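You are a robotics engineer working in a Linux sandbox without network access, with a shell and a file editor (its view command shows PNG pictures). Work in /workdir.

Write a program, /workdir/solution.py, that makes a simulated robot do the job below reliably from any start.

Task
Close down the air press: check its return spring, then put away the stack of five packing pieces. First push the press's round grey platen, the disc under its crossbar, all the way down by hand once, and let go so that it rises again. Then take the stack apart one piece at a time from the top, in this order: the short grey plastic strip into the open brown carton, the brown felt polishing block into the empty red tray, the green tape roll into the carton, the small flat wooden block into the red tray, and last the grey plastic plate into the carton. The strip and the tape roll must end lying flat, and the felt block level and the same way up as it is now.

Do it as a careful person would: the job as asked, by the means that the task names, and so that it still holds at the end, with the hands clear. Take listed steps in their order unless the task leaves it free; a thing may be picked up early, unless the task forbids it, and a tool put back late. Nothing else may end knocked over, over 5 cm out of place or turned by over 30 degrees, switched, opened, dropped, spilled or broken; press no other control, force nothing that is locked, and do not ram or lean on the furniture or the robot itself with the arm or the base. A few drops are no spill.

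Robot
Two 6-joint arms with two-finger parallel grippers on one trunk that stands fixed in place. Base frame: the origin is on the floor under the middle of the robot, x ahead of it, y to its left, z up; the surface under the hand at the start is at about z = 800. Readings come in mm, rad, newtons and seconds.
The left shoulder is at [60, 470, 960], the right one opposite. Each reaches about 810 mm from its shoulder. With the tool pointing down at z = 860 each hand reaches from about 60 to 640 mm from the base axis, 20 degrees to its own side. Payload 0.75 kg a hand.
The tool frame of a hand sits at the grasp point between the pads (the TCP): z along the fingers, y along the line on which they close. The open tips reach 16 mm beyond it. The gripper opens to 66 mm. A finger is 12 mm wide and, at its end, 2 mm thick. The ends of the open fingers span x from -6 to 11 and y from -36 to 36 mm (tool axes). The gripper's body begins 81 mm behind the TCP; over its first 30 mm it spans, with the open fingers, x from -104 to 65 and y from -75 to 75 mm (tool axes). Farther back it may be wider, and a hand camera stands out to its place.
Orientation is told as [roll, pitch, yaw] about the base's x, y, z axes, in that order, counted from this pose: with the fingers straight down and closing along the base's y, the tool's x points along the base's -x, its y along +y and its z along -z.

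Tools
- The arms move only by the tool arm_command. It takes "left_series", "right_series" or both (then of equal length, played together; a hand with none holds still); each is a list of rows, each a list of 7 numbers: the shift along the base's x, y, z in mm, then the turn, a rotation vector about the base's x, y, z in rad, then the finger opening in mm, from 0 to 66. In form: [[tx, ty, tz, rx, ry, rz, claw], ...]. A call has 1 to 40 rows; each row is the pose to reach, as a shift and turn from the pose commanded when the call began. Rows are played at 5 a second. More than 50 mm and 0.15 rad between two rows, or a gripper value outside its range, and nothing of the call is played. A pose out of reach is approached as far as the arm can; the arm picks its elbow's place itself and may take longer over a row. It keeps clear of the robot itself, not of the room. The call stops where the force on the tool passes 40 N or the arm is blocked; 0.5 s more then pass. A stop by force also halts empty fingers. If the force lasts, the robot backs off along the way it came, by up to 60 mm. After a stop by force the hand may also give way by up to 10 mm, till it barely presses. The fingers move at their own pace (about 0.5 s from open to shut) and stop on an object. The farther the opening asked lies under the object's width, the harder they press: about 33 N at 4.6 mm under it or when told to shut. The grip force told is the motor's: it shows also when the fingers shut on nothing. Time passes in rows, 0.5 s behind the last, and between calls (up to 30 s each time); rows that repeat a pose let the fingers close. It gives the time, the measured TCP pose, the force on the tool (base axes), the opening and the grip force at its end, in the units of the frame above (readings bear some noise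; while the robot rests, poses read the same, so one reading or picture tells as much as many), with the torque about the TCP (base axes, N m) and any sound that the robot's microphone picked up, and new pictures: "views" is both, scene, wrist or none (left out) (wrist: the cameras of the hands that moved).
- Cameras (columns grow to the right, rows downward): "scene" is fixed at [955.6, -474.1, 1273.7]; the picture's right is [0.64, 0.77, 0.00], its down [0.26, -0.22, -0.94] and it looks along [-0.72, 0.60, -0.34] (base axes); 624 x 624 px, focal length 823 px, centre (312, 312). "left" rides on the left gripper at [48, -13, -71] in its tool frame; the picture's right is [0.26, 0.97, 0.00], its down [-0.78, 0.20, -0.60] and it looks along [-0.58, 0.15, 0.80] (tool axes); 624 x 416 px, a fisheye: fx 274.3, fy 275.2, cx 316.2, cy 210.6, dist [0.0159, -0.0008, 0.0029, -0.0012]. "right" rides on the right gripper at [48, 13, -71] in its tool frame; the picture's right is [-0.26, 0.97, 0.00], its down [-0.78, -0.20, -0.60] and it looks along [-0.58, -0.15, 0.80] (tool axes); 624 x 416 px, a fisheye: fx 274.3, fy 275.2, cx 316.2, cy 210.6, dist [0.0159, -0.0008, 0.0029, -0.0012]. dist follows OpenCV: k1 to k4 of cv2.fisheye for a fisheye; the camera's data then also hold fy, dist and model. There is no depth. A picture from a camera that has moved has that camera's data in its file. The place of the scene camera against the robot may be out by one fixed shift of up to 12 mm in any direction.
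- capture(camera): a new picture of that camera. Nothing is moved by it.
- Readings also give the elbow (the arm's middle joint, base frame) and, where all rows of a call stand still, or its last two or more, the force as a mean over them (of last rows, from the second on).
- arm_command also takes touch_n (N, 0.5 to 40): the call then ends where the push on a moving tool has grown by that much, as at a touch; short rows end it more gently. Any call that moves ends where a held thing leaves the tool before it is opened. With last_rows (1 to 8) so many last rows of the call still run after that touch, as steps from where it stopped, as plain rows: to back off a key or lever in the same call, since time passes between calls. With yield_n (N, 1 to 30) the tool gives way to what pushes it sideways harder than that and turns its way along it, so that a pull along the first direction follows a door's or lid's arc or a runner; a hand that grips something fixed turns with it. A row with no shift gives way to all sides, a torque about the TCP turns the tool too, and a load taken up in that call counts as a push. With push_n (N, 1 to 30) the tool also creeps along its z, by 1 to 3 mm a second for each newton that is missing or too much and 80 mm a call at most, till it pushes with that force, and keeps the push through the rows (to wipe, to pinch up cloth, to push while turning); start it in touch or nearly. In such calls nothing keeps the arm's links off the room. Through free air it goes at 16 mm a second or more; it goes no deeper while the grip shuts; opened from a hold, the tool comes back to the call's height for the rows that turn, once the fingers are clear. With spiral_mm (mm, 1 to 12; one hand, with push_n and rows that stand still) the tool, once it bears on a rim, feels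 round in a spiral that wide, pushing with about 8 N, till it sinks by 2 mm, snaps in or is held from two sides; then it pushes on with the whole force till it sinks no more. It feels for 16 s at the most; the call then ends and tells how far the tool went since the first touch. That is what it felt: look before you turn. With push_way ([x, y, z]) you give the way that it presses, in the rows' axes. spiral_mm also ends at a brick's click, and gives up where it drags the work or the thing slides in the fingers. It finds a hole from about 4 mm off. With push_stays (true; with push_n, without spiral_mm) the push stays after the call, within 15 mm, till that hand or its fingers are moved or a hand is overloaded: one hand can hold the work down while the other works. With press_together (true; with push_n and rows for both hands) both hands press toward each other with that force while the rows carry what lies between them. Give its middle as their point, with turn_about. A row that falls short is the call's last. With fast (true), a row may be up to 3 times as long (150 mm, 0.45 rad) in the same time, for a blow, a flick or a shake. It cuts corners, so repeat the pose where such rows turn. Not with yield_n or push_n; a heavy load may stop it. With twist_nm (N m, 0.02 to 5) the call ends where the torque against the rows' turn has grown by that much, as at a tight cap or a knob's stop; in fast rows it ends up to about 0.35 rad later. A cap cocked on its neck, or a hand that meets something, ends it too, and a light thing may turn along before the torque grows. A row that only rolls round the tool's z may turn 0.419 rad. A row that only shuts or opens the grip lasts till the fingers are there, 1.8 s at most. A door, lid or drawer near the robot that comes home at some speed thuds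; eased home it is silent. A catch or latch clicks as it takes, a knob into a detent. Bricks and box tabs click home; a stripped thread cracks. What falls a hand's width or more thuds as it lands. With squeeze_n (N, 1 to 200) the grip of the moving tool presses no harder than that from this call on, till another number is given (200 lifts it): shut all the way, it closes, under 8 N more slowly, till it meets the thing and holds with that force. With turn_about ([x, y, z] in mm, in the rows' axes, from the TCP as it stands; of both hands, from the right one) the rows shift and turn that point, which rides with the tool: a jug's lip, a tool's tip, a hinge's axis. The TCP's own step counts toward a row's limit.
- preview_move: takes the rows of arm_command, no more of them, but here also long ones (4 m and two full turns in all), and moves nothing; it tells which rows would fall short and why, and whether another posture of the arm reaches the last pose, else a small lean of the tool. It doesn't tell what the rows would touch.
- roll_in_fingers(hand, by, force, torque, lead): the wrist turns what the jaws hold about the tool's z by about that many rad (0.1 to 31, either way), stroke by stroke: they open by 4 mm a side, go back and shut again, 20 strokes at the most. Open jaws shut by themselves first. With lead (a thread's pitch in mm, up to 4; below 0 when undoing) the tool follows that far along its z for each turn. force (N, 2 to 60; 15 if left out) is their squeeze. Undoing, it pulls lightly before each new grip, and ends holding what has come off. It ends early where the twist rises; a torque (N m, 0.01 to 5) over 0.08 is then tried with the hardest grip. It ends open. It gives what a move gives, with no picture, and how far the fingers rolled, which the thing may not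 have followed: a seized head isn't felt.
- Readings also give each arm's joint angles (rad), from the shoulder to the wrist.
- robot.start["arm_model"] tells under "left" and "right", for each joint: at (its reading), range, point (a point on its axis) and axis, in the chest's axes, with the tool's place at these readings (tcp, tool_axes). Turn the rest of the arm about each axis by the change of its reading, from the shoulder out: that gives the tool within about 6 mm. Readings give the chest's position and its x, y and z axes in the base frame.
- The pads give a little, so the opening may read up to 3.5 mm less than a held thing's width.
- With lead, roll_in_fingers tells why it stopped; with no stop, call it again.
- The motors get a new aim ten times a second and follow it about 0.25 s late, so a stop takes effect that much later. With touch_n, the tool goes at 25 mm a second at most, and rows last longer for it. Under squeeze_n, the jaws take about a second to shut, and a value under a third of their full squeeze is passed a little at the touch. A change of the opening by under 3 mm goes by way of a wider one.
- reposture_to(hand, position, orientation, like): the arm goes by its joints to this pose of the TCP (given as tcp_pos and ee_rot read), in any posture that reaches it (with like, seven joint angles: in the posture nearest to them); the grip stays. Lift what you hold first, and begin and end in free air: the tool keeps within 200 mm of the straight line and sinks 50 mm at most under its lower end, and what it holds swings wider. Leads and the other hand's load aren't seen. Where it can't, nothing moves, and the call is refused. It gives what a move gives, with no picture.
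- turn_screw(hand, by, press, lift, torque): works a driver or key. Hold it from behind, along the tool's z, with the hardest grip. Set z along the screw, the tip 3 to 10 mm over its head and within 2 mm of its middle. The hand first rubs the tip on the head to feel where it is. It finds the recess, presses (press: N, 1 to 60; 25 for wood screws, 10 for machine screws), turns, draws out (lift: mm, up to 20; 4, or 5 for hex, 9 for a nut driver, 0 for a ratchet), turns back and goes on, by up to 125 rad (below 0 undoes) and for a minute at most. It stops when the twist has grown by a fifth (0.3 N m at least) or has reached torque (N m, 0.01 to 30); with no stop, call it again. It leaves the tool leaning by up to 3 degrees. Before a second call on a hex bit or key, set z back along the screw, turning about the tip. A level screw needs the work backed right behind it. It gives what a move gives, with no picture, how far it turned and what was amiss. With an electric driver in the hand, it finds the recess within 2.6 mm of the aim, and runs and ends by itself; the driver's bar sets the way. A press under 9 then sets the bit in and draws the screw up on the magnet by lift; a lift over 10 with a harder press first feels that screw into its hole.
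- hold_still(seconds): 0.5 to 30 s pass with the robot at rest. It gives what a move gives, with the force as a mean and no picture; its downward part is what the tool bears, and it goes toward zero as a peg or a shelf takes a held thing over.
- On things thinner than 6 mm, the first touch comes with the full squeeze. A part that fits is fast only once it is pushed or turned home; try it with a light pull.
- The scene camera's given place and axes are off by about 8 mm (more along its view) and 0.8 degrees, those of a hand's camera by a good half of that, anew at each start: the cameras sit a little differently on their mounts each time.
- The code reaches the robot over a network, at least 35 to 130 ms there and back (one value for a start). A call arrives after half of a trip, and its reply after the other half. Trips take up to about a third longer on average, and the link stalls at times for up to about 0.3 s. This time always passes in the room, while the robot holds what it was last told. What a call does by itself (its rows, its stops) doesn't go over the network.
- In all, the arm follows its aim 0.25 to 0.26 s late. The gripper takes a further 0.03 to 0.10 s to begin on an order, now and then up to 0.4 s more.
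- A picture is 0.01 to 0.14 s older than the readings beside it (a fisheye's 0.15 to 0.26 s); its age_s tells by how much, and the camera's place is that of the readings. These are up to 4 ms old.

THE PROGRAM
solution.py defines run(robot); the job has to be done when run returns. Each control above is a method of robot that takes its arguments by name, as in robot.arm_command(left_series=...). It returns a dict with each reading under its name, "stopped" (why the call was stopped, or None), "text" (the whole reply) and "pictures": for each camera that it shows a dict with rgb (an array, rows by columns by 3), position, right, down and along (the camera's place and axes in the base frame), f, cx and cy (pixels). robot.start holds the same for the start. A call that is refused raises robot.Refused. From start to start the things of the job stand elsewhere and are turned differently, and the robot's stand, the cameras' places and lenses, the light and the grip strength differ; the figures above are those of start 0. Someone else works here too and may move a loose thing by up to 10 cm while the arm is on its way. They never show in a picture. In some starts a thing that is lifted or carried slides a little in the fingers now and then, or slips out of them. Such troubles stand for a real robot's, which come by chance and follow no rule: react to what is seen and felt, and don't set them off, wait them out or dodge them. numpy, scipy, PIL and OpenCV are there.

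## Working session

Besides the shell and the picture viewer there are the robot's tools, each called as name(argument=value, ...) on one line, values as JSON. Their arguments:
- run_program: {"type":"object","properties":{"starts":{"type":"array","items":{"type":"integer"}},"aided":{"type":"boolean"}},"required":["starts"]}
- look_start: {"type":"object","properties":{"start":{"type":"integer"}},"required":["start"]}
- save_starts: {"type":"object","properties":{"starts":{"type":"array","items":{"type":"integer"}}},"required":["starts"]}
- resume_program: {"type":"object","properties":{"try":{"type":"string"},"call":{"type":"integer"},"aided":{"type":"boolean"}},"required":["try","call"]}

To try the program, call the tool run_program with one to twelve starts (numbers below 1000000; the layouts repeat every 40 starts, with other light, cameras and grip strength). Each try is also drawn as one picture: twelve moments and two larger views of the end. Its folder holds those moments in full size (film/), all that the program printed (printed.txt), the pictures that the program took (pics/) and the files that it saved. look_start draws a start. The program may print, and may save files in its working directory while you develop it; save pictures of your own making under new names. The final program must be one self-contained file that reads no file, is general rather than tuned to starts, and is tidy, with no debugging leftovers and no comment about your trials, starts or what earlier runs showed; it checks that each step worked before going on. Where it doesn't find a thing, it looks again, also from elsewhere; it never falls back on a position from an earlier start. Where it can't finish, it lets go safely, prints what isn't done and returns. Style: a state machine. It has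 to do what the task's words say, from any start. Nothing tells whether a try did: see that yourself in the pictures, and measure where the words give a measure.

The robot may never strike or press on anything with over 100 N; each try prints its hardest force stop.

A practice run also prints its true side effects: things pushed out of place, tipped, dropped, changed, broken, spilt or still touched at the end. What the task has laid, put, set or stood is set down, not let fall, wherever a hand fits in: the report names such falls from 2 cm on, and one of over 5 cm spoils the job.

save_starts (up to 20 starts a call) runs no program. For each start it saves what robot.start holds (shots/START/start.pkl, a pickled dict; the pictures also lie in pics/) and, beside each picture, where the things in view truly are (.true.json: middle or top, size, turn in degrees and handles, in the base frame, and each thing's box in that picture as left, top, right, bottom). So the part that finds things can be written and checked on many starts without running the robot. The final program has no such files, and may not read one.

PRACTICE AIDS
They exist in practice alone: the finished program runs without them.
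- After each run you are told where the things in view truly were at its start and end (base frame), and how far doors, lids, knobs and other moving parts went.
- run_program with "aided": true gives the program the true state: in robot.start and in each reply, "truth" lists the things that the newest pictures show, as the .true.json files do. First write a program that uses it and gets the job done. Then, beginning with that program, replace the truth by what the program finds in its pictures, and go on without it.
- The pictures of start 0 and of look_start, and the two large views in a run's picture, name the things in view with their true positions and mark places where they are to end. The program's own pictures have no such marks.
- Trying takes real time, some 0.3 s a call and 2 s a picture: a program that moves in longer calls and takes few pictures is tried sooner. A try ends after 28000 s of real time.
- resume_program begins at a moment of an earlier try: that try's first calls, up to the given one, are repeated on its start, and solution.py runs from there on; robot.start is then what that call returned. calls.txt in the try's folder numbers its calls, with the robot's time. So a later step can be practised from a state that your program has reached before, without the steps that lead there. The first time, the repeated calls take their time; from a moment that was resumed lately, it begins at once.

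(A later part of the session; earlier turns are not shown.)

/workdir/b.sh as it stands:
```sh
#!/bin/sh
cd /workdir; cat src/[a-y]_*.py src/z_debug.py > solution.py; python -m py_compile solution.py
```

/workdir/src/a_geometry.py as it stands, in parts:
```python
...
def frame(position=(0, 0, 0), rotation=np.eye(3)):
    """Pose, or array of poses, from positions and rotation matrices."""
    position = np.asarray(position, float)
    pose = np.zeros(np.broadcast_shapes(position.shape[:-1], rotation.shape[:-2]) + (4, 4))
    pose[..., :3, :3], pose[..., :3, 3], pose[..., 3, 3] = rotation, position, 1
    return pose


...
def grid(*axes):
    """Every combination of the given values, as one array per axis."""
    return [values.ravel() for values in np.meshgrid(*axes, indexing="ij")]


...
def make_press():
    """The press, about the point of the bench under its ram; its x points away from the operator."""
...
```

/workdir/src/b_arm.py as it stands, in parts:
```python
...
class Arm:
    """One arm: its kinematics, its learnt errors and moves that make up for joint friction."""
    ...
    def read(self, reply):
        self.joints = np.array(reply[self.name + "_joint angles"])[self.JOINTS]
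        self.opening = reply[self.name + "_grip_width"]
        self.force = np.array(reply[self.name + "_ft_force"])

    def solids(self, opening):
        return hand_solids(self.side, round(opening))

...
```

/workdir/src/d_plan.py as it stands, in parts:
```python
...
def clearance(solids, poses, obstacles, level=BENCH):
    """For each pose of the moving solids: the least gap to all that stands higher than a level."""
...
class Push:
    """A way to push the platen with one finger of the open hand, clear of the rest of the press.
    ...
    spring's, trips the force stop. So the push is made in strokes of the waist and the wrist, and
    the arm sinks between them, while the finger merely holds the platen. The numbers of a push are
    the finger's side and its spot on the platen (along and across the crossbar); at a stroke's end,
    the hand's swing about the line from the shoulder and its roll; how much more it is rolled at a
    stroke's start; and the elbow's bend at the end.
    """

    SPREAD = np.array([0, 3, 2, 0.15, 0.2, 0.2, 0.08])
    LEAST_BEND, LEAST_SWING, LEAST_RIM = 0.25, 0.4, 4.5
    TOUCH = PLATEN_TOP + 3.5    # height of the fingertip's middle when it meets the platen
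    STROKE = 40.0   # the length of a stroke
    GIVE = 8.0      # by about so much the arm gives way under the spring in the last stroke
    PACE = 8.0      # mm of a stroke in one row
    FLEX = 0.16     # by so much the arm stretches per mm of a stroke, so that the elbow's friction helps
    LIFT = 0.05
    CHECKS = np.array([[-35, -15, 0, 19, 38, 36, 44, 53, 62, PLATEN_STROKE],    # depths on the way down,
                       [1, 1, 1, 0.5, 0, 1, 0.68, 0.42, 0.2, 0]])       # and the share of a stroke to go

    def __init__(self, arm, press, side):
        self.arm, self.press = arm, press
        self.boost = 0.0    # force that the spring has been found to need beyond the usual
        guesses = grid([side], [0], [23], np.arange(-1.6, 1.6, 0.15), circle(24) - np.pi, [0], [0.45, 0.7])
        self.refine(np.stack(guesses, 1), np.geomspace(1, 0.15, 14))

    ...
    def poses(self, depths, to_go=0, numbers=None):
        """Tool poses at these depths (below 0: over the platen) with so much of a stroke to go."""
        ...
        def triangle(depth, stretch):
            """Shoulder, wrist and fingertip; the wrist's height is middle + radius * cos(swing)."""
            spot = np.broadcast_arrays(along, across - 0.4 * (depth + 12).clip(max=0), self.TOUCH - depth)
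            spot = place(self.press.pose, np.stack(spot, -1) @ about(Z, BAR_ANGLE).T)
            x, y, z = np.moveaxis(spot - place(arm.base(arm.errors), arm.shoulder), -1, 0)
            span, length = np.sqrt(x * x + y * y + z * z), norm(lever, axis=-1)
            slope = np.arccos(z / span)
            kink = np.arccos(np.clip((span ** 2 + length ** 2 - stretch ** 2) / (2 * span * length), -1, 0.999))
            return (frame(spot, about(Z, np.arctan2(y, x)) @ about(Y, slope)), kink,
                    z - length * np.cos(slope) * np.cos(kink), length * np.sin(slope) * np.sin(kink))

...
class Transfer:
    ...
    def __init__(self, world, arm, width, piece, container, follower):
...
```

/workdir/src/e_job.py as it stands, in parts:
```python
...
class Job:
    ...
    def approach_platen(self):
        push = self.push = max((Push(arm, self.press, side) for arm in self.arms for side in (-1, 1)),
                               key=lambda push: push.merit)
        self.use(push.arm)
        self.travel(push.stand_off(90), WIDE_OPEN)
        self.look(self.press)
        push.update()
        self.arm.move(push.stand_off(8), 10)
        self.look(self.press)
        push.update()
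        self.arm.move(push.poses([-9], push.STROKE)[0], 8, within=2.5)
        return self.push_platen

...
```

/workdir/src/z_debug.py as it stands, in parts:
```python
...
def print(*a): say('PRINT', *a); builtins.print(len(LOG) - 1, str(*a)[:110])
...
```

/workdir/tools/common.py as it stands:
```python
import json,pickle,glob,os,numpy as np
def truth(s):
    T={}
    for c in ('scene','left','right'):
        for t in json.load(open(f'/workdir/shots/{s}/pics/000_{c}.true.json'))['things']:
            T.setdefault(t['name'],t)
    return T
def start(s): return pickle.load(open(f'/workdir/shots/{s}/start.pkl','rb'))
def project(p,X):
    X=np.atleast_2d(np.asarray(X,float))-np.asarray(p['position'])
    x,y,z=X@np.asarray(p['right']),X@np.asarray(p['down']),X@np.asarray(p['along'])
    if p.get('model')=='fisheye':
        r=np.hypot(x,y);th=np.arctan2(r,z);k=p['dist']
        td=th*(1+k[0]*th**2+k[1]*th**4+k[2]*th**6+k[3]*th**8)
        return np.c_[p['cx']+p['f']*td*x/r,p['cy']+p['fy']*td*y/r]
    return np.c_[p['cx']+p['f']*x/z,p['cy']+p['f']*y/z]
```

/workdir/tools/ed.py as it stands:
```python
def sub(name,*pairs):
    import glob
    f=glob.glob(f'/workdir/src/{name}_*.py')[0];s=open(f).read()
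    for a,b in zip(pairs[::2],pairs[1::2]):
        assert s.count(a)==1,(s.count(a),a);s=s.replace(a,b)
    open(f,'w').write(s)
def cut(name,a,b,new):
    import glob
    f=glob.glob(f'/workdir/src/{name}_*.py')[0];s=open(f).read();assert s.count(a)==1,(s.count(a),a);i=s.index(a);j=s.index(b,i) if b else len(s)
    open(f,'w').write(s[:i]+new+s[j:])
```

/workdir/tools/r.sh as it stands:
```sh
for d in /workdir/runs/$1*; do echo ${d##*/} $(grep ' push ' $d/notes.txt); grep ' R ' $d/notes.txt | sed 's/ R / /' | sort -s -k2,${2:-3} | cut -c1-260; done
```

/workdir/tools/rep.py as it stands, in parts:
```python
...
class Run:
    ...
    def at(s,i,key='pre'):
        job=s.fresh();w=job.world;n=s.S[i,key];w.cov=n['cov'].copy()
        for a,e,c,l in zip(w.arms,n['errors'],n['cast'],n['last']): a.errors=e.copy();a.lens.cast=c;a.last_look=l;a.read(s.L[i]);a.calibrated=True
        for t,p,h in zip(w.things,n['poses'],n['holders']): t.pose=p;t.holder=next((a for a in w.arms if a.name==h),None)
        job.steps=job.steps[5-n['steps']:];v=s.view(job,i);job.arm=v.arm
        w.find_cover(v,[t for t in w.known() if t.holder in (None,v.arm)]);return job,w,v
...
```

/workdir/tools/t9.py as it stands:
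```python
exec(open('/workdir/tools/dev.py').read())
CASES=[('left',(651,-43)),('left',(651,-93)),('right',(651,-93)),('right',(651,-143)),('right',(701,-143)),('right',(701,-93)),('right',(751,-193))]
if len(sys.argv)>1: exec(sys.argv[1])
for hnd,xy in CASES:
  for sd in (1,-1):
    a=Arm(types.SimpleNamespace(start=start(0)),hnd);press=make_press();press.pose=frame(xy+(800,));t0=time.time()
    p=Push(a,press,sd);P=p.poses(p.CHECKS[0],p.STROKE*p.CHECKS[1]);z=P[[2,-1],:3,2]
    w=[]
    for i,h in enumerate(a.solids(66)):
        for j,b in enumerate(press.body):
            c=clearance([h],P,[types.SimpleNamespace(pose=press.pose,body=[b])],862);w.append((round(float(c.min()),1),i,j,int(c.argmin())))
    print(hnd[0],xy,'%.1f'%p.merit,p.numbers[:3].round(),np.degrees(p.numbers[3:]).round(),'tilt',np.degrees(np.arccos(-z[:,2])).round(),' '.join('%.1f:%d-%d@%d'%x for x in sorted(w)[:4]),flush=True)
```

```bash
cd /workdir; grep -l "push_n" runs/*/solution.py; grep -l "yield_n" runs/*/solution.py; sh tools/r.sh 048 | cut -c1-230; python tools/t9.py
```

```text
runs/009_start3/solution.py
runs/017_start1/solution.py
runs/018_start1/solution.py
048_start68 29 push right -4.7 [ -1. -11.4 24.4 -28.5 50. 15.7 31. ]
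98 0.125 10 35@28 F4,27|68@29 F-4,29T|X1/7|X4/6|X3/6|X5/6|X6/6|X3/6|X4/6|X4/6|X6/6|X4/6|X6/6|X4/6|X4/6|X6/6|X4/6|X6/6 [-0.0] W3 FAIL
174 0.125 10 34@28 F-11,28|X7/7|X3/6|X4/6|X4/6|X4/6|X4/6|X6/6|X6/6|X4/6|X6/6|X4/6|X6/6|X4/6|X4/6|71@32 F-13,35 [-0.0] W1 FAIL
263 0.125 10 37@27 F-3,26|67@29 F3,31T|X6/6|X4/6|X6/6|X6/6|X6/6|X6/6|66@27 F-2,34|X6/6|X4/6|X7/7|X5/6|X6/6|X4/6|X3/6|X4/6|X4/6|X5/6|X4/6|X6/6 [-0.0] W1 FAIL
127 0.125 13 37@27 F4,27|70@33 F3,37T [68.7] W0 
206 0.125 13 35@27 F-5,28|X7/7|X5/6|X6/6|X3/6|X6/6|X6/6|X4/7|X5/6|70@35 F-11,33 [-0.0] W0 FAIL
116 0.16 10 45@33 F-2,27|X3/7|X3/7|X4/7|X4/7|71@34 F-3,33 [-0.0] W1 FAIL
181 0.16 10 46@34 F-2,26 [40.1] W0 FAIL
55 0.16 8 36@28 F-11,28|X5/7|X6/6|X7/7|X6/7|X2/7|X7/7|65@28 F2,33|X5/7|X2/7|X3/6|X2/7|70@37 F-14,32 [-0.0] W0 FAIL
133 0.16 8 49@33 F-23,29 [41.5] W0 FAIL
213 0.16 8 45@34 F6,27 [38.9] W0 FAIL
048_start83 29 push right -1.1 [ -1. 1.2 27.9 -26.9 16.2 17.5 26. ]
118 0.125 10 31@28 F23,26|X7/7|X5/6|X5/6|X4/6|X6/7|X6/6|X5/6|X5/6|X6/6|70@33 F-7,28 [70.0] W0 
276 0.125 10 28@30 F-25,27|X2/8|X4/7|X7/7|X6/6|X6/6|X5/6|X5/6|X6/6|X6/6|X6/6|70@33 F-16,28 [69.8] W0 
193 0.125 13 36@28 F-16,25|X3/8|X4/7|X7/7|X5/7|64@31 F-19,30|X4/6|X5/6|X6/6|69@31 F-20,33T|X2/7|X4/6|X4/6 [33.3] W0 
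162 0.16 10 40@28 F0,25|65@31 F-28,30|X4/7|X7/7|X5/7|X7/7|X4/7|X4/7|X7/7|X6/7|66@34 F-20,29|X3/7|X3/7|X7/7|X7/7|X4/7|X7/7|X4/7|X6/7|X7/7|X7/7|X5/7|74@67 F-21,29 [-0.0] W0 FAIL
90 0.16 8 32@28 F-24,27|X4/8|X7/8|X4/7|X7/8|X5/7|X5/8|X8/8|X5/7|X4/7|59@33 F-19,28|X4/7|X6/7|X4/7|X4/7|X7/8|66@33 F6,28|X2/7|X7/7|X7/7|X7/7|X7/7|X5/7|X6/7|X7/7|X6/7|X5/7|X7/7|X7/7|X6/7 [-0.0] W0 FAIL
246 0.16 8 29@28 F21,26|X6/8|X5/7|X6/7|X5/7|X6/7|X7/7|X3/7|X7/7|X4/7|X5/7|X7/7|X6/7|X6/7|X7/7|X5/7|X7/7|X6/7|X7/7|X7/7|X7/7|X5/7|X7/7|X7/7|X7/7|X5/7|75@70 F-12,32 [-0.0] W0 FAIL
048_start92 28 push right -2.4 [ -1. 2.9 28. -26. 15.8 17.9 26.4]
86 0.125 10 44@30 F1,22|X6/6|X6/6|X4/7|X4/6|X4/5|X3/4|71@50 F-11,30 [-0.0] W0 FAIL
253 0.125 10 X7/7|66@28 F-9,26T|X4/6|X7/7|64@27 F-13,32|X2/7|X4/7|X4/7|X4/7|X7/7|X6/6|X3/7|X5/6|X6/6|70@50 F2,36 [-0.0] W0 FAIL
188 0.125 13 44@28 F-20,22|X4/7|X3/7|67@28 F-12,24T|X4/6|62@26 F12,32|X3/6|X4/7|X6/6|X4/6|X4/6|X6/6|X6/6|X4/6|62@28 F-24,32|X4/6|X5/6|X4/6|X6/7|X4/6|69@28 F-3,26 [70.0] W0 
145 0.16 10 38@28 F-12,22|X7/7|X7/7|64@30 F-4,28|X3/7|X4/7|X4/7|X4/7|66@28 F0,30T|X4/7|X4/7|X5/7|X5/7|X7/7|X7/7|X6/7|X7/7|X4/7|X7/7|X6/7|X5/6|61@31 F-26,28|X3/7|X4/7|X6/7|X4/6|X7/7|67@30 F-8,29 [68.5] W0 
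290 0.16 10 37@26 F-11,22|X6/7|X5/7|X7/7|X4/7|60@31 F4,31|X3/7|X6/7|X5/7|X5/5|67@30 F6,30|X3/7|X4/4|X5/7|X6/7|68@28 F-11,34|X3/7 [58.2] W0 
69 0.16 8 39@26 F-4,23|X7/7|X4/7|X5/7|X7/7|X4/7|X5/7|X3/7|X7/7|X7/7|X3/7|X3/7|X4/6|X3/5|X6/7|X5/7|X5/5|X3/3|X3/3|X7/7|X4/7|X6/7|X4/7|X4/6|X6/7|71@57 F-14,33 [-0.0] W0 FAIL
223 0.16 8 X4/8|38@27 F6,20|X6/7|X7/7|X4/7|X5/7|60@30 F4,29|X4/7|X4/7|X6/7|X4/6|X6/8|X4/7|X8/8|X4/7|X5/6|X4/4|X3/3|X3/3|X3/3|72@55 F5,31 [-0.0] W0 FAIL
048_start99 29 push right 1.6 [ -1. -5.8 26.2 -23.8 12.2 20.6 33.2]
57 0.125 10 35@25 F-21,27|X7/7|69@27 F13,29|X4/7|X4/7|X4/6 [37.9] W0 
131 0.125 10 39@29 F-19,25|X3/7|69@29 F-11,29T|69@26 F-12,28 [70.0] W0 
199 0.125 10 35@25 F-10,24|X3/7|70@28 F0,29T [70.0] W0 
254 0.125 10 34@26 F-29,25|X7/7|70@27 F3,32 [70.0] W0 
100 0.125 13 39@27 F-13,23|X3/8|X3/7|62@27 F1,25|X4/7|X5/7|70@27 F-6,31T [70.0] W0 
169 0.125 13 32@26 F-20,27|69@29 F-1,31T|X2/7|X4/7|X6/6|X5/6|X4/6|X4/5 [37.0] W0 
232 0.125 13 41@28 F32,21|X5/7|X3/7|62@27 F4,23|70@27 F-18,29T [70.0] W1 
79 0.16 10 36@27 F-19,27|X2/8|X4/7|66@29 F16,25T|X3/7|65@30 F4,31|X3/7|X4/7|X4/7|X3/7|74@36 F2,31 [33.7] W0 FAIL
154 0.16 10 44@30 F-3,22|X3/7|X4/7|63@29 F-10,27|X6/6|X6/6|X6/6|70@28 F-3,32 [70.0] W0 
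219 0.16 10 35@28 F-26,26|X6/7|X6/6|X4/7|68@30 F-16,29|69@28 F-16,31|X3/6 [42.0] W0 
267 0.16 10 40@27 F-16,23|69@27 F-5,28T|X5/6|69@25 F0,32 [70.0] W0 
44 0.16 8 38@26 F-11,23|X3/6|X7/7|69@28 F-22,28|X3/7 [44.4] W0 
120 0.16 8 42@27 F-23,22|X4/7|X3/7|65@28 F11,24T|X6/6|X4/7|69@28 F1,26 [70.0] W0 
190 0.16 8 38@27 F-19,27|X3/8|X3/7|X7/7|X7/7|69@28 F1,28|69@26 F-3,29 [70.0] W0 
245 0.16 8 37@26 F25,25|69@27 F24,30T|X3/7 [60.3] W0 
l (651, -43) 7.8 [ 1.  4. 24.] [  24. -144.  -28.   43.] tilt [91. 73.] 8.2:0-0@8 8.3:1-5@9 8.6:1-4@1 9.7:1-0@2
l (651, -43) 8.1 [-1.  9. 22.] [ 24.  39. -25.  44.] tilt [94. 77.] 7.3:0-5@9 7.4:1-0@8 8.1:0-4@1 8.4:1-4@5
l (651, -93) 3.7 [ 1.  2. 27.] [  24. -157.  -29.   23.] tilt [94. 72.] 6.6:0-12@4 6.8:1-6@4 7.1:1-5@4 10.5:4-12@9
l (651, -93) 4.8 [-1.  1. 26.] [ 30.  44. -42.  25.] tilt [96. 77.] 6.5:1-0@9 6.9:1-4@7 7.4:0-5@3 7.8:0-6@3
r (651, -93) 3.2 [ 1.  9. 25.] [ -33. -160.   10.   23.] tilt [62. 40.] 5.8:4-5@5 5.9:4-0@9 5.9:5-5@9 6.1:1-0@9
r (651, -93) 4.0 [ -1. -11.  23.] [-35.  25.  11.  27.] tilt [63. 41.] 5.9:0-0@9 6.5:4-5@8 6.5:9-5@9 6.9:6-6@9
r (651, -143) 7.7 [ 1.  1. 21.] [ -35. -157.   15.   35.] tilt [59. 38.] 7.7:1-0@9 8.0:1-4@1 10.3:1-6@5 10.4:4-5@8
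r (651, -143) 4.8 [-1. -9. 23.] [-35.  25.   7.  41.] tilt [60. 40.] 6.4:7-10@4 6.6:9-5@9 7.0:0-0@9 8.1:6-6@4
r (701, -143) 2.2 [ 1. 10. 26.] [ -28. -167.   19.   21.] tilt [64. 41.] 4.8:4-5@9 4.9:5-5@9 5.1:4-0@9 5.5:1-0@9
r (701, -143) 3.5 [ -1. -10.  24.] [-30.  20.  21.  25.] tilt [64. 41.] 5.5:0-0@9 6.2:4-5@9 6.2:9-5@9 6.8:4-0@9
r (701, -93) -5.1 [  1. -13.  24.] [ -27. -138.  -13.   15.] tilt [65. 45.] -2.3:4-5@8 -2.1:4-1@9 -2.1:4-7@9 -0.9:4-0@9
r (701, -93) -2.7 [-1.  3. 28.] [-26.  16.  22.  17.] tilt [70. 47.] -1.0:4-5@5 -0.9:4-0@9 -0.6:9-5@9 1.9:0-0@9
r (751, -193) -1.4 [  1. -15.  22.] [ -24. -154.    2.   17.] tilt [63. 41.] 1.0:4-5@8 1.9:4-0@9 2.2:1-0@4 3.3:4-1@9
r (751, -193) 1.6 [-1. -6. 26.] [-25.  13.  21.  19.] tilt [66. 44.] 4.1:4-5@9 4.1:9-5@9 4.6:0-0@9 4.8:4-0@9
```

```bash
cd /workdir; cat tools/dev.py; cat > tmp/f1.py <<'E'
exec(open('/workdir/tools/dev.py').read())
import inspect
src=open('/workdir/src/d_plan.py').read()
src=src.replace("across - 0.4 * (depth","across - np.sign(across)*0.4 * (depth").replace("[0], [23]","[0], [ACROSS]").replace("[0.45, 0.7])","[0.3,0.45, 0.7])")
exec(src)
for LB in (0.3,0.45):
 Push.LEAST_BEND=LB
 for ACROSS in (-23,23):
  for hnd,xy in [('right',(701,-93)),('right',(751,-193))]:
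   for sd in (1,-1):
    a=Arm(types.SimpleNamespace(start=start(0)),hnd);press=make_press();press.pose=frame(xy+(800,));t0=time.time()
    p=Push(a,press,sd);P=p.poses(p.CHECKS[0],p.STROKE*p.CHECKS[1]);z=P[[2,-1],:3,2]
    w=[]
    for i,h in enumerate(a.solids(66)):
        for j,b in enumerate(press.body):
            c=clearance([h],P,[types.SimpleNamespace(pose=press.pose,body=[b])],862);w.append((round(float(c.min()),1),i,j,int(c.argmin())))
    print(LB,xy,'%.1f'%p.merit,p.numbers[:3].round(),np.degrees(p.numbers[3:]).round(),'tilt',np.degrees(np.arccos(-z[:,2])).round(),' '.join('%.1f:%d-%d@%d'%x for x in sorted(w)[:4]),flush=True)
E
./b.sh; python tmp/f1.py
```

```text
import sys,glob,pickle,time,types; sys.path.insert(0,'/workdir/tools')
from common import truth,start
exec(compile(''.join(open(f).read() for f in sorted(glob.glob('/workdir/src/[a-y]_*.py'))),'sol','exec'))
np.set_printoptions(precision=1,suppress=True,linewidth=200)
NAMES={'strip':'short grey plastic strip','felt block':'felt polishing block','tape roll':'insulating tape','wooden block':'wooden packing piece','plate':'grey plastic plate','carton':'coaster carton','tray':'red parts tray','press':'press platen'}
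def truepose(t):
    if 'yaw' not in t: return frame(t['centre'][:2]+[800])
    return frame(t['centre'][:2]+[np.mean(t['foot_top_z'])],about(Z,np.radians(t['yaw'])))
def overlay(world,view,rgb,things=None,k=2,gamma=.8):
    im=cv2.resize((255*(rgb/255.)**gamma).astype('u1'),None,fx=k,fy=k,interpolation=cv2.INTER_CUBIC)
    for t in things or list(view.cover):
        if t.pose is None: continue
        for so in t.looks:
            for u in (view.outline(t,so,(world.to_camera(view,t.holder)@t.pose)[None])[2]+.5)*k-.5: cv2.circle(im,(int(u[0]*16),int(u[1]*16)),14,(0,255,255),-1,cv2.LINE_AA,4)
    return im
def sheet(tiles,cols,path='/workdir/tmp/a.png'):
    tiles=list(tiles)+[tiles[0]*0]*(-len(tiles)%cols)
    cv2.imwrite(path,np.vstack([np.hstack(tiles[i:i+cols]) for i in range(0,len(tiles),cols)])[...,::-1])
0.3 (701, -93) 4.0 [  1.  -6. -24.] [  49. -136.   -8.   27.] tilt [89. 70.] 5.3:1-1@1 5.9:1-0@1 7.1:3-1@6 7.9:4-1@5
0.3 (701, -93) 4.6 [ -1.  -9. -22.] [ 58.  57. -23.  28.] tilt [93. 73.] 5.9:0-1@9 6.4:0-0@2 7.4:6-0@9 7.6:2-1@9
0.3 (751, -193) -0.7 [  1.  -8. -26.] [  48. -141.   -8.   18.] tilt [91. 68.] 1.6:3-1@9 1.7:1-1@5 2.0:1-0@1 2.0:4-1@9
0.3 (751, -193) -1.1 [ -1.  -9. -26.] [ 54.  58. -24.  20.] tilt [91. 70.] 0.5:6-0@9 0.7:4-1@9 0.8:2-1@9 2.2:0-1@9
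0.3 (701, -93) -4.9 [ 1. -8. 26.] [ -24. -141.   25.   20.] tilt [68. 46.] -3.4:3-6@5 -3.2:4-1@9 -3.2:4-5@8 -3.1:7-0@5
0.3 (701, -93) -3.0 [-1.  2. 28.] [-26.  20.  17.  18.] tilt [69. 48.] -1.2:4-5@8 -1.0:4-0@9 0.5:9-5@9 1.0:0-0@9
0.3 (751, -193) -0.9 [ 1. -2. 28.] [-54. -36.  20.  19.] tilt [92. 70.] 0.5:6-6@9 0.6:4-5@9 0.6:9-5@9 1.5:3-5@9
0.3 (751, -193) 1.3 [-1. -6. 26.] [-24.  13.  21.  20.] tilt [66. 44.] 3.9:4-5@9 3.9:9-5@9 4.6:0-0@9 4.6:4-0@9
0.45 (701, -93) 2.2 [  1.  -6. -26.] [  49. -131.  -10.   29.] tilt [89. 70.] 4.7:1-1@1 5.4:1-0@1 6.0:3-1@9 6.5:4-1@5
0.45 (701, -93) 2.9 [ -1.  -7. -25.] [ 55.  62. -23.  31.] tilt [91. 71.] 6.1:2-1@4 6.1:4-1@9 6.1:7-16@7 6.2:0-1@9
0.45 (751, -193) -2.6 [  1. -12. -24.] [  61. -156.  -21.   35.] tilt [96. 78.] -1.1:4-0@9 -1.1:4-1@9 -1.1:4-2@9 -1.1:4-3@9
0.45 (751, -193) -4.3 [ -1.  -9. -23.] [ 56.  35. -30.  31.] tilt [94. 75.] -3.1:6-0@8 -2.6:6-3@6 -1.4:6-1@9 2.6:9-1@9
0.45 (701, -93) -6.1 [ 1. -9. 26.] [ -26. -144.   23.   26.] tilt [68. 47.] -4.7:4-5@8 -4.6:4-1@9 -4.2:7-0@5 -4.2:7-1@5
0.45 (701, -93) -4.6 [-1. -4. 27.] [-27.  49.   9.  26.] tilt [71. 53.] -2.9:4-5@5 -2.8:4-0@9 -2.6:4-1@9 -2.5:9-7@9
0.45 (751, -193) -2.1 [  1. -10.  25.] [-65. -17.  12.  26.] tilt [97. 77.] -0.8:6-6@9 -0.1:6-7@9 1.2:4-5@5 1.3:4-6@9
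0.45 (751, -193) -0.3 [-1. -3. 27.] [-24.  20.  24.  26.] tilt [68. 47.] 1.8:9-5@9 1.9:4-5@9 2.3:4-0@9 2.7:0-0@9
```

View /workdir/runs/048_start83/film.png

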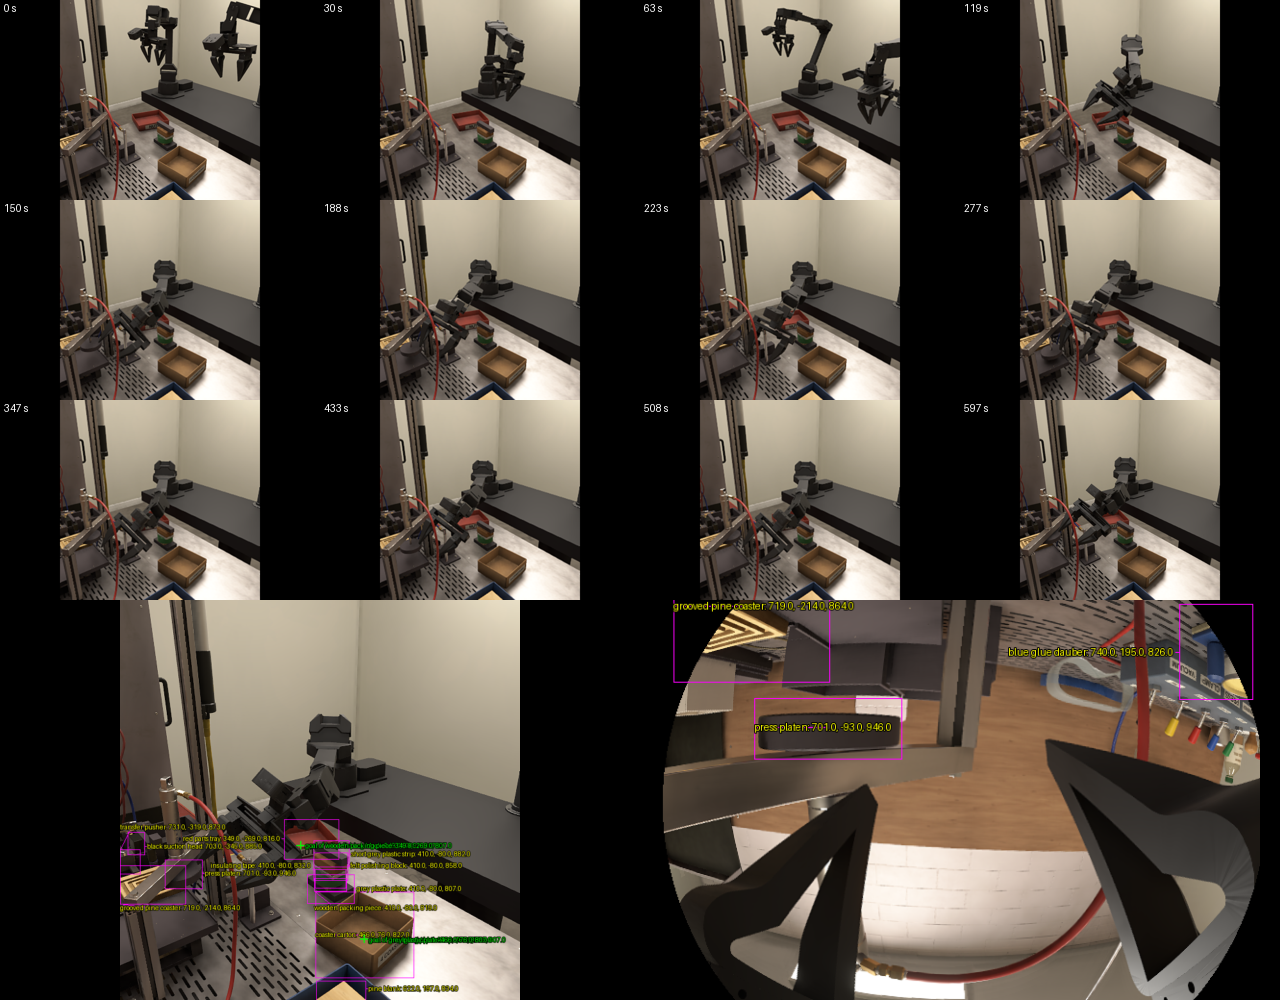

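```bash
cd /workdir; grep -h " push " runs/*/notes.txt runs/*/printed.txt 2>/dev/null | cut -c1-90 | sort -u | head -70; python - <<'E'
import sys;sys.path.insert(0,'tools')
from common import truth
for t in truth(3).values() if isinstance(truth(3),dict) else truth(3): print({k:v for k,v in t.items() if k not in('box',)})
E
```

```text
110 push left 7.9 [   1.     4.5   22.5   31.5 -144.5  -34.    72.2]
114 push right 2.3 [ -1.    8.2  23.2 -31.3  21.8  21.1  40.9]
28 push left 6.8 [   1.     4.9   23.2   31.3 -146.8  -30.4   62.9]
28 push left 7.5 [   1.     5.3   22.9   31.7 -145.7  -31.8   67.7]
28 push left 8.6 [   1.     7.2   21.8   31.3 -149.   -26.4   74.6]
28 push right -0.2 [ -1.   -7.2  22.6 -31.5  27.8  16.3  35. ]
28 push right -0.3 [ -1.   -3.5  23.8 -35.   45.4  11.   35.4]
28 push right -0.4 [ -1.  -13.5  20.3 -34.7  47.3  13.7  35.2]
28 push right -1.2 [ -1.   -4.7  23.3 -34.2  47.   17.3  35.3]
28 push right -1.5 [ -1.    1.3  28.2 -27.   18.6  25.6  35.1]
28 push right -2.0 [ -1.    0.   24.2 -31.4  24.5  22.8  35.5]
28 push right -2.4 [ -1.    2.9  28.  -26.   15.8  17.9  26.4]
28 push right -3.1 [ -1.    3.3  28.4 -26.3  20.3  29.3  35. ]
28 push right -3.6 [ -1.    1.8  24.2 -31.4  26.7  18.   35.1]
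28 push right -5.6 [ -1.   -8.5  21.8 -31.4  53.4  18.5  35.5]
28 push right 2.3 [ -1.    8.3  23.1 -31.4  22.3  22.4  41. ]
28 push right 2.7 [ -1.  -10.2  21.1 -31.7  20.9  18.2  46.1]
28 push right 3.2 [ -1.   -9.1  23.2 -29.6  16.6  16.1  50. ]
28 push right 3.3 [ -1.   -7.5  24.5 -32.4  19.7  13.1  50. ]
28 push right 3.4 [ -1.   -8.6  22.  -34.5  21.   18.1  49.9]
28 push right 3.8 [ -1.  -10.3  20.9 -35.5  21.8  13.8  53.5]
28 push right 4.5 [ -1.    6.3  23.7 -33.8  26.5  16.2  52.3]
28 push right 5.5 [ -1.    5.9  23.1 -39.2  34.3  10.   57.5]
28 push right 5.7 [ -1.    3.8  23.3 -39.5  34.7  11.5  59.6]
28 push right 5.8 [ -1.    5.5  22.3 -39.4  34.2   9.4  58.9]
28 push right 8.6 [ -1.    1.3  21.6 -40.8  30.2   9.5  76.3]
29 push right -1.1 [ -1.    1.2  27.9 -26.9  16.2  17.5  26. ]
29 push right -4.7 [ -1.  -11.4  24.4 -28.5  50.   15.7  31. ]
29 push right 0.8 [ -1.   -4.7  27.2 -23.1  14.9  23.6  36.8]
29 push right 1.6 [ -1.   -5.8  26.2 -23.8  12.2  20.6  33.2]
29 push right 3.2 [ -1.   -9.1  21.8 -31.4  17.1  16.7  49.6]
29 push right 4.6 [ -1.    6.4  23.9 -38.2  33.1  11.6  53.3]
29 push right 6.0 [   1.     5.2   23.7  -32.9 -161.    11.7   60.8]
29 push right 8.2 [ -1.    6.3  20.6 -40.6  31.1   8.6  70.8]
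30 push 628:622.9/965/82.5s 627:620.6/965/83.7s 618:611.2/963/84.9s 602:592.3/960/86.1s 59
31 push right 8.8 [   1.    -0.1   21.6  -33.7 -161.1   10.7   74.8]
33 push right -0.3 [  -1.    -4.    23.8  -44.5 -151.4   16.6   45.3]
53 push right 2.4 [ -1.    8.6  23.4 -31.4  21.8  22.3  41.3]
72 push right -2.9 [ -1.    5.3  20.9 -40.3  59.8  12.1  35.6]
76 push 607:603.5 607:610.3 607:607.4 607:606.1 607:605.7 607:605.1 607:603.9 607:604.5 60
81 push right 2.4 [ -1.    8.3  22.6 -31.4  22.5  20.2  41.8]
{'name': 'press platen', 'centre': [701.0, -93.0, 946.0], 'moves': 'slides', 'axis': [0.0, 0.0, -1.0], 'now': -0.0, 'shut_open': [0.0, 70.0]}
{'name': 'short grey plastic strip', 'centre': [410.0, -80.0, 882.0], 'size': [86.0, 18.0, 16.0], 'yaw': -90.0, 'tilt': 0, 'foot_top_z': [874.0, 890.0]}
{'name': 'coaster carton', 'centre': [466.0, 76.0, 822.0], 'size': [118.0, 118.0, 45.0], 'yaw': -171.0, 'tilt': 0, 'foot_top_z': [800.0, 845.0]}
{'name': 'felt polishing block', 'centre': [410.0, -80.0, 858.0], 'size': [60.0, 40.0, 32.0], 'yaw': -90.0, 'tilt': 0, 'foot_top_z': [842.0, 874.0]}
{'name': 'red parts tray', 'centre': [349.0, -269.0, 816.0], 'size': [150.0, 130.0, 32.0], 'yaw': 163.0, 'tilt': 0, 'foot_top_z': [800.0, 832.0]}
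{'name': 'insulating tape', 'centre': [410.0, -80.0, 832.0], 'size': [62.0, 62.0, 19.0], 'yaw': -90.0, 'tilt': 0, 'foot_top_z': [823.0, 842.0]}
{'name': 'wooden packing piece', 'centre': [410.0, -80.0, 819.0], 'size': [43.0, 50.0, 8.0], 'yaw': -90.0, 'tilt': 0, 'foot_top_z': [815.0, 823.0]}
{'name': 'grey plastic plate', 'centre': [410.0, -80.0, 807.0], 'size': [87.0, 51.0, 15.0], 'yaw': -90.0, 'tilt': 0, 'foot_top_z': [800.0, 815.0]}
{'name': 'clamp pad', 'centre': [577.0, -184.0, 830.0], 'moves': 'slides', 'axis': [0.0, 1.0, 0.0], 'now': -0.0, 'shut_open': [0.0, 30.0]}
{'name': 'pine blank', 'centre': [622.0, 197.0, 834.0], 'size': [95.0, 95.0, 12.0], 'yaw': -88.0, 'tilt': 0, 'foot_top_z': [828.0, 840.0]}
```

```bash
cd /workdir; ls runs/048_start83/pics | head -40; cat tools/mrep.py; cat tools/carve.py | head -60
```

```text
000_left.json
000_left.png
000_right.json
000_right.png
000_scene.json
000_scene.png
004_right.json
004_right.png
006_right.json
006_right.png
009_right.json
009_right.png
012_right.json
012_right.png
014_right.json
014_right.png
019_left.json
019_left.png
022_left.json
022_left.png
025_left.json
025_left.png
028_left.json
028_left.png
030_left.json
030_left.png
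036_right.json
036_right.png
039_right.json
039_right.png
114_right.json
114_right.png
144_right.json
144_right.png
196_right.json
196_right.png
229_right.json
229_right.png
288_right.json
288_right.png
exec(open('/workdir/tools/rep.py').read().split("if __name__")[0])
T=[];C={}
for a in sys.argv[2:]:
    s,i=a.split(':')
    if s not in C: C={s:Run(sys.argv[1]+'_start'+s)}
    R=C[s];key='pre' if i.endswith('p') else 'post';i=int(i.rstrip('p'))
    job,w,v=R.at(i,key if (i,key) in R.S else 'pre');im=overlay(w,v,v.rgb,k=1 if len(sys.argv)>3 else 2);cv2.putText(im,a,(4,18),0,.6,(255,255,0),2);T.append(im)
sheet(T,min(2,len(T)))
import sys; sys.path.insert(0,'/workdir/tools')
from vis import *; from common import *
C=pickle.load(open('tmp/startcams2.pkl','rb'));fa,FX=pickle.load(open('tmp/fingers.pkl','rb'))
X=np.mgrid[-130:90:2,-100:100:2,-220:30:2].astype('f4');P=X.reshape(3,-1).T
def fsolid(sg,g=66):
    a=fa;return Solid([(a[i],sg*(g/2+a[2+j]),a[4]) for i in(0,1) for j in(0,1)]+[(a[5+i],sg*(g/2+a[7+j]),-20) for i in(0,1) for j in(0,1)],2,1)
F=[fsolid(-1),fsolid(1)];acc=np.zeros(len(P));cnt=np.zeros(len(P));tiles=[];rng=np.random.default_rng(0);keep=[]
for s in range(30):
    S=start(s);v=View(S['pictures']['scene']);lum=np.clip(v.im.max(2),70,110)
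    for h in('left','right'):
        if (s,h) not in C: continue
        p,R=pose(S,h);M=inv(frame(R,p))@campose(S['pictures'][h]);x=FX[s,h];M=frame(rv(x[3:])@M[:3,:3],M[:3,3]+x[:3]);G=C[s,h]@inv(M);T=inv(G)@C[s,'scene']
        c=[contour(v,T,f,np.eye(4),[]) for f in F];Q,uv,n=[np.concatenate(z) for z in zip(*c)];m=Q[:,2]>-19;Q,uv,n=Q[m],uv[m],n[m]
        if len(Q)<60 or not v.inside(v.pix(app(inv(T),np.array([[0,0,-110.]]))))[0]: continue
        D=np.mgrid[-20:20:.5,-20:20:.5].reshape(2,-1).T;U=uv+D[:,None];sm=lambda U:cv2.remap(lum,U[...,0].astype('f4'),U[...,1].astype('f4'),cv2.INTER_LINEAR)
        sc=(sm(U+1.5*n)-sm(U-1.5*n)).mean(1);d=D[sc.argmax()]
        if sc.max()<28: continue
        u=np.rint(v.pix(app(inv(T),P))+d).astype(int);ok=v.inside(u,0);dark=v.im.max(2)<108
        acc[ok]+=dark[u[ok,1],u[ok,0]];cnt[ok]+=1;az=np.degrees(np.arctan2(T[1,3],T[0,3]));print(s,h,round(sc.max()),d,round(az),T[:3,3].round());keep.append((s,h,T,d,az))
pickle.dump(keep,open('tmp/gripviews.pkl','wb'))
V=(acc/np.maximum(cnt,1)).reshape(X.shape[1:])**4
def pic(A,x0,y0):
    im=cv2.cvtColor(cv2.resize((A.T*255).astype('u1'),None,fx=6,fy=6,interpolation=cv2.INTER_NEAREST),cv2.COLOR_GRAY2BGR)
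    for t in range(-220,140,20):
        cv2.line(im,((t-x0)*3+3,0),((t-x0)*3+3,2000),(0,120,0));cv2.putText(im,str(t),((t-x0)*3+5,12),0,.4,(0,255,255));cv2.line(im,(0,(t-y0)*3+3),(2000,(t-y0)*3+3),(0,120,0));cv2.putText(im,str(t),(0,(t-y0)*3),0,.4,(0,255,255))
    return im
cv2.imwrite('tmp/a.png',np.hstack([pic(V.max(1),-130,-220),pic(V.max(0),-100,-220)]))
```

```bash
cd /workdir; cat tools/rep.py | head -40; cat > tmp/f2.py <<'E'
exec(open('/workdir/tools/rep.py').read().split("if __name__")[0])
T=[]
for run,i in [('041_start42',None),('040_start9',None)]:
    R=Run(run)
    ids=sorted({k for k,_ in R.S})
    last=[k for k in ids if (k,'post') in R.S and R.S[k,'post']['poses'][-1] is not None][1]
    job,w,v0=R.at(last,'post')
    print(run,ids[:14],last)
E
python tmp/f2.py
```

```text
exec(open('/workdir/tools/dev.py').read())
class Run:
    def __init__(s,run):
        d=glob.glob(f'/workdir/runs/{run}')[0];s.L=pickle.load(open(d+'/log.pkl','rb'));s.S=pickle.load(open(d+'/snap.pkl','rb'))
        s.pics=[i for i,r in enumerate(s.L) if i and r.get('pictures')]
    def fresh(s): return Job(types.SimpleNamespace(start=s.L[0]))
    def view(s,job,i):
        h,=s.L[i]['pictures'];a=next(a for a in job.arms if a.name==h);a.read(s.L[i]);return View(a,s.L[i]['pictures'][h]['rgb'])
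    def at(s,i,key='pre'):
        job=s.fresh();w=job.world;n=s.S[i,key];w.cov=n['cov'].copy()
        for a,e,c,l in zip(w.arms,n['errors'],n['cast'],n['last']): a.errors=e.copy();a.lens.cast=c;a.last_look=l;a.read(s.L[i]);a.calibrated=True
        for t,p,h in zip(w.things,n['poses'],n['holders']): t.pose=p;t.holder=next((a for a in w.arms if a.name==h),None)
        job.steps=job.steps[5-n['steps']:];v=s.view(job,i);job.arm=v.arm
        w.find_cover(v,[t for t in w.known() if t.holder in (None,v.arm)]);return job,w,v
def brief(P): return 'None' if P is None else '%s y%.0f t%.0f' % (P[:3, 3], np.degrees(np.arctan2(P[1, 0], P[0, 0])), np.degrees(np.arccos(min(P[2, 2], 1))))
if __name__=='__main__':
    R=Run(sys.argv[1]);T=[]
    for i in sys.argv[2:]:
        key='pre' if i.endswith('p') else 'post';i=int(i.rstrip('p'))
        job,w,v=R.at(i,key if (i,key) in R.S else 'pre');T.append(overlay(w,v,v.rgb,k=1 if len(sys.argv)>3 else 2))
    sheet(T,min(2,len(T)))
041_start42 [3, 5, 7, 9, 11, 14, 16, 18, 20, 22, 25, 27, 36, 39] 22Traceback (most recent call last):
  File "/workdir/tmp/f2.py", line 6, in <module>
    last=[k for k in ids if (k,'post') in R.S and R.S[k,'post']['poses'][-1] is not None][1]
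         ~~~~~~~~~~~~~~~~~~~~~~~~~~~~~~~~~~~~~~~~~~~~~~~~~~~~~~~~~~~~~~~~~~~~~~~~~~~~~~~~^^^
IndexError: list index out of range
```

View /workdir/runs/048_start83/pics/014_right.png

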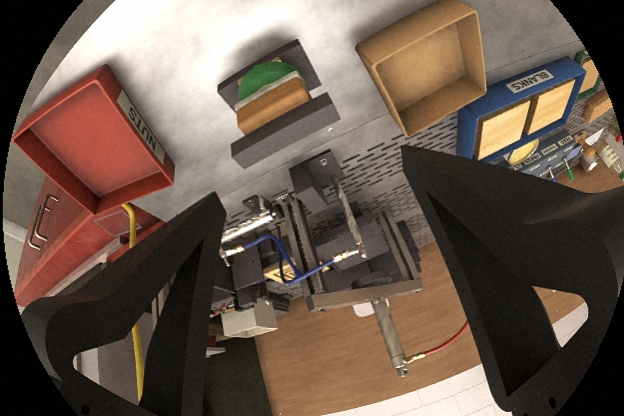

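```bash
cd /workdir; cat > tmp/e.py <<'E'
from ed import *
sub('d','def __init__(self, arm, press, side):','def __init__(self, arm, press, side, flank):',
 'grid([side], [0], [23],','grid([side], [0], [23 * flank],',
 'across - 0.4 * (depth + 12).clip(max=0)','across * (1 - (depth + 12).clip(max=0) / 60)',
 '0.25, 0.4, 4.5','0.45, 0.4, 4.5','PACE = 8.0 ','PACE = 5.7 ',
 'LIFT = 0.05\n','LIFT = 0.05     # and by so much the shoulder lifts the wrist, so that its friction helps too\n')
sub('e','''max((Push(arm, self.press, side) for arm in self.arms for side in (-1, 1)),
                               key=lambda push: push.merit)''','''max((Push(arm, self.press, *sides) for arm in self.arms for sides in zip(*grid((-1, 1), (-1, 1)))),
                               key=lambda push: push.merit)''')
E
PYTHONPATH=tools python tmp/e.py; sed -i 's/for sd in (1,-1):/for sd,fl in ((1,1),(-1,1),(1,-1),(-1,-1)):/; s/Push(a,press,sd)/Push(a,press,sd,fl)/' tools/t9.py; time python tools/t9.py
```

```text
l (651, -43) 6.8 [ 1.  4. 24.] [  23. -144.  -27.   43.] tilt [91. 73.] 8.0:1-5@9 8.6:0-0@4 8.7:1-4@1 9.5:0-4@5
l (651, -43) 7.2 [-1.  7. 24.] [ 23.  42. -29.  45.] tilt [94. 77.] 7.4:0-5@9 7.7:1-0@8 8.2:1-4@6 9.0:0-4@1
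l (651, -43) -31.0 [  1.  -9. -13.] [-61.  51.  20.  67.] tilt [100.  86.] -24.5:7-0@7 -24.5:7-1@7 -24.5:7-2@7 -24.5:7-3@7
l (651, -43) -9.2 [ -1.   2. -10.] [ 28. -30. -15.  26.] tilt [96. 71.] -6.2:4-6@7 -5.8:6-0@9 -5.8:6-1@9 -5.8:6-2@9
l (651, -93) 1.4 [ 1. -2. 28.] [-33. -49.  47.  26.] tilt [96. 77.] 3.7:0-4@4 5.6:0-0@9 5.9:7-12@9 8.8:0-11@3
l (651, -93) 1.9 [-1.  2. 28.] [ 24.  23. -29.  29.] tilt [97. 77.] 4.7:0-5@4 5.0:0-6@4 6.8:1-12@4 8.8:2-6@4
l (651, -93) -104.0 [  1.  -1. -21.] [-49.  37. 108.  48.] tilt [98. 86.] -22.9:6-0@9 -22.9:6-1@9 -22.9:6-2@9 -22.9:6-3@9
l (651, -93) -105.9 [ -1.   8. -25.] [  55.  -23. -106.   61.] tilt [99. 89.] -24.8:4-0@7 -24.8:4-1@7 -24.8:4-2@7 -24.8:4-3@7
r (651, -93) 1.4 [ 1. 11. 26.] [ -32. -160.   11.   28.] tilt [62. 42.] 4.1:4-5@8 4.2:4-0@9 4.5:5-5@9 5.1:1-0@9
r (651, -93) 2.8 [-1. -7. 25.] [-32.  21.  12.  32.] tilt [62. 41.] 5.4:0-0@9 5.6:9-5@9 5.7:4-5@9 5.8:6-5@9
r (651, -93) 7.0 [  1.  -6. -22.] [  62. -135.   -1.   44.] tilt [92. 75.] 6.9:1-0@2 6.9:1-1@1 7.6:1-4@1 10.1:4-1@5
r (651, -93) 8.0 [ -1.  -4. -23.] [ 59.  58. -19.  48.] tilt [90. 72.] 7.4:0-0@2 7.7:0-4@1 10.8:0-1@9 11.3:2-1@9
r (651, -143) 5.8 [ 1.  4. 23.] [ -33. -161.   12.   40.] tilt [59. 39.] 7.6:1-0@9 8.4:4-5@9 8.6:4-0@9 8.8:5-5@9
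r (651, -143) 4.5 [-1. -9. 23.] [-35.  26.   6.  41.] tilt [60. 41.] 6.3:7-10@4 6.4:9-5@9 7.7:0-0@9 8.5:6-6@4
r (651, -143) 7.6 [  1.  -5. -22.] [  64. -121.  -14.   45.] tilt [91. 73.] 7.4:1-1@1 7.4:1-4@1 7.6:1-0@2 10.7:7-3@9
r (651, -143) 8.7 [ -1.  -3. -23.] [ 62.  54. -15.  52.] tilt [89. 72.] 7.2:0-0@2 7.2:0-4@1 11.5:0-1@4 12.8:2-1@9
r (701, -143) 0.0 [  1. -12.  24.] [ -26. -144.   10.   28.] tilt [61. 40.] 2.3:1-0@4 2.5:4-0@9 2.8:4-5@9 2.9:1-6@5
r (701, -143) 2.1 [-1. -7. 25.] [-29.  17.  12.  30.] tilt [63. 43.] 4.8:4-5@9 4.8:9-5@9 5.1:0-0@9 5.3:4-0@9
r (701, -143) 3.7 [  1.  -7. -24.] [  56. -134.   -9.   32.] tilt [90. 71.] 5.9:1-1@9 6.8:1-0@1 7.3:3-1@9 7.6:7-3@9
r (701, -143) 4.7 [ -1.  -6. -24.] [ 58.  58. -17.  37.] tilt [90. 71.] 6.8:0-0@1 7.1:4-1@9 7.1:6-0@9 7.2:2-1@9
r (701, -93) -5.9 [ 1. -9. 26.] [ -26. -141.   22.   26.] tilt [68. 48.] -4.4:4-5@8 -4.3:4-1@9 -4.2:4-7@9 -3.1:7-0@5
r (701, -93) -4.5 [-1. -5. 27.] [-28.  50.  12.  26.] tilt [72. 53.] -2.9:4-5@5 -2.6:4-1@9 -2.6:9-6@9 -2.5:9-7@9
r (701, -93) 2.2 [  1.  -8. -25.] [  47. -133.   -9.   28.] tilt [88. 69.] 4.8:1-1@5 6.5:1-0@1 6.7:3-1@5 7.2:5-1@9
r (701, -93) 2.9 [ -1.  -8. -24.] [ 57.  60. -23.  31.] tilt [92. 72.] 5.7:2-1@9 6.3:0-1@9 6.3:7-16@9 6.4:6-0@9
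r (751, -193) -2.4 [ 1. -8. 26.] [-64.  -8.  15.  26.] tilt [97. 77.] -0.8:6-6@9 0.5:0-0@8 0.8:4-6@9 0.9:4-5@9
r (751, -193) -0.2 [-1. -4. 27.] [-23.  17.  22.  26.] tilt [67. 46.] 1.9:4-5@9 2.3:4-0@9 2.9:9-5@9 3.0:0-0@9
r (751, -193) -2.6 [  1. -13. -24.] [  61. -157.  -25.   35.] tilt [96. 78.] -1.0:7-8@9 -0.8:4-1@9 -0.5:5-8@9 -0.5:7-7@9
r (751, -193) -4.5 [ -1.  -2. -24.] [ 57.  38. -34.  32.] tilt [95. 76.] -3.3:6-0@7 -2.1:4-0@9 -2.1:4-1@9 -2.1:4-2@9
real	1m59.143s
user	1m56.448s
sys	0m0.952s
```

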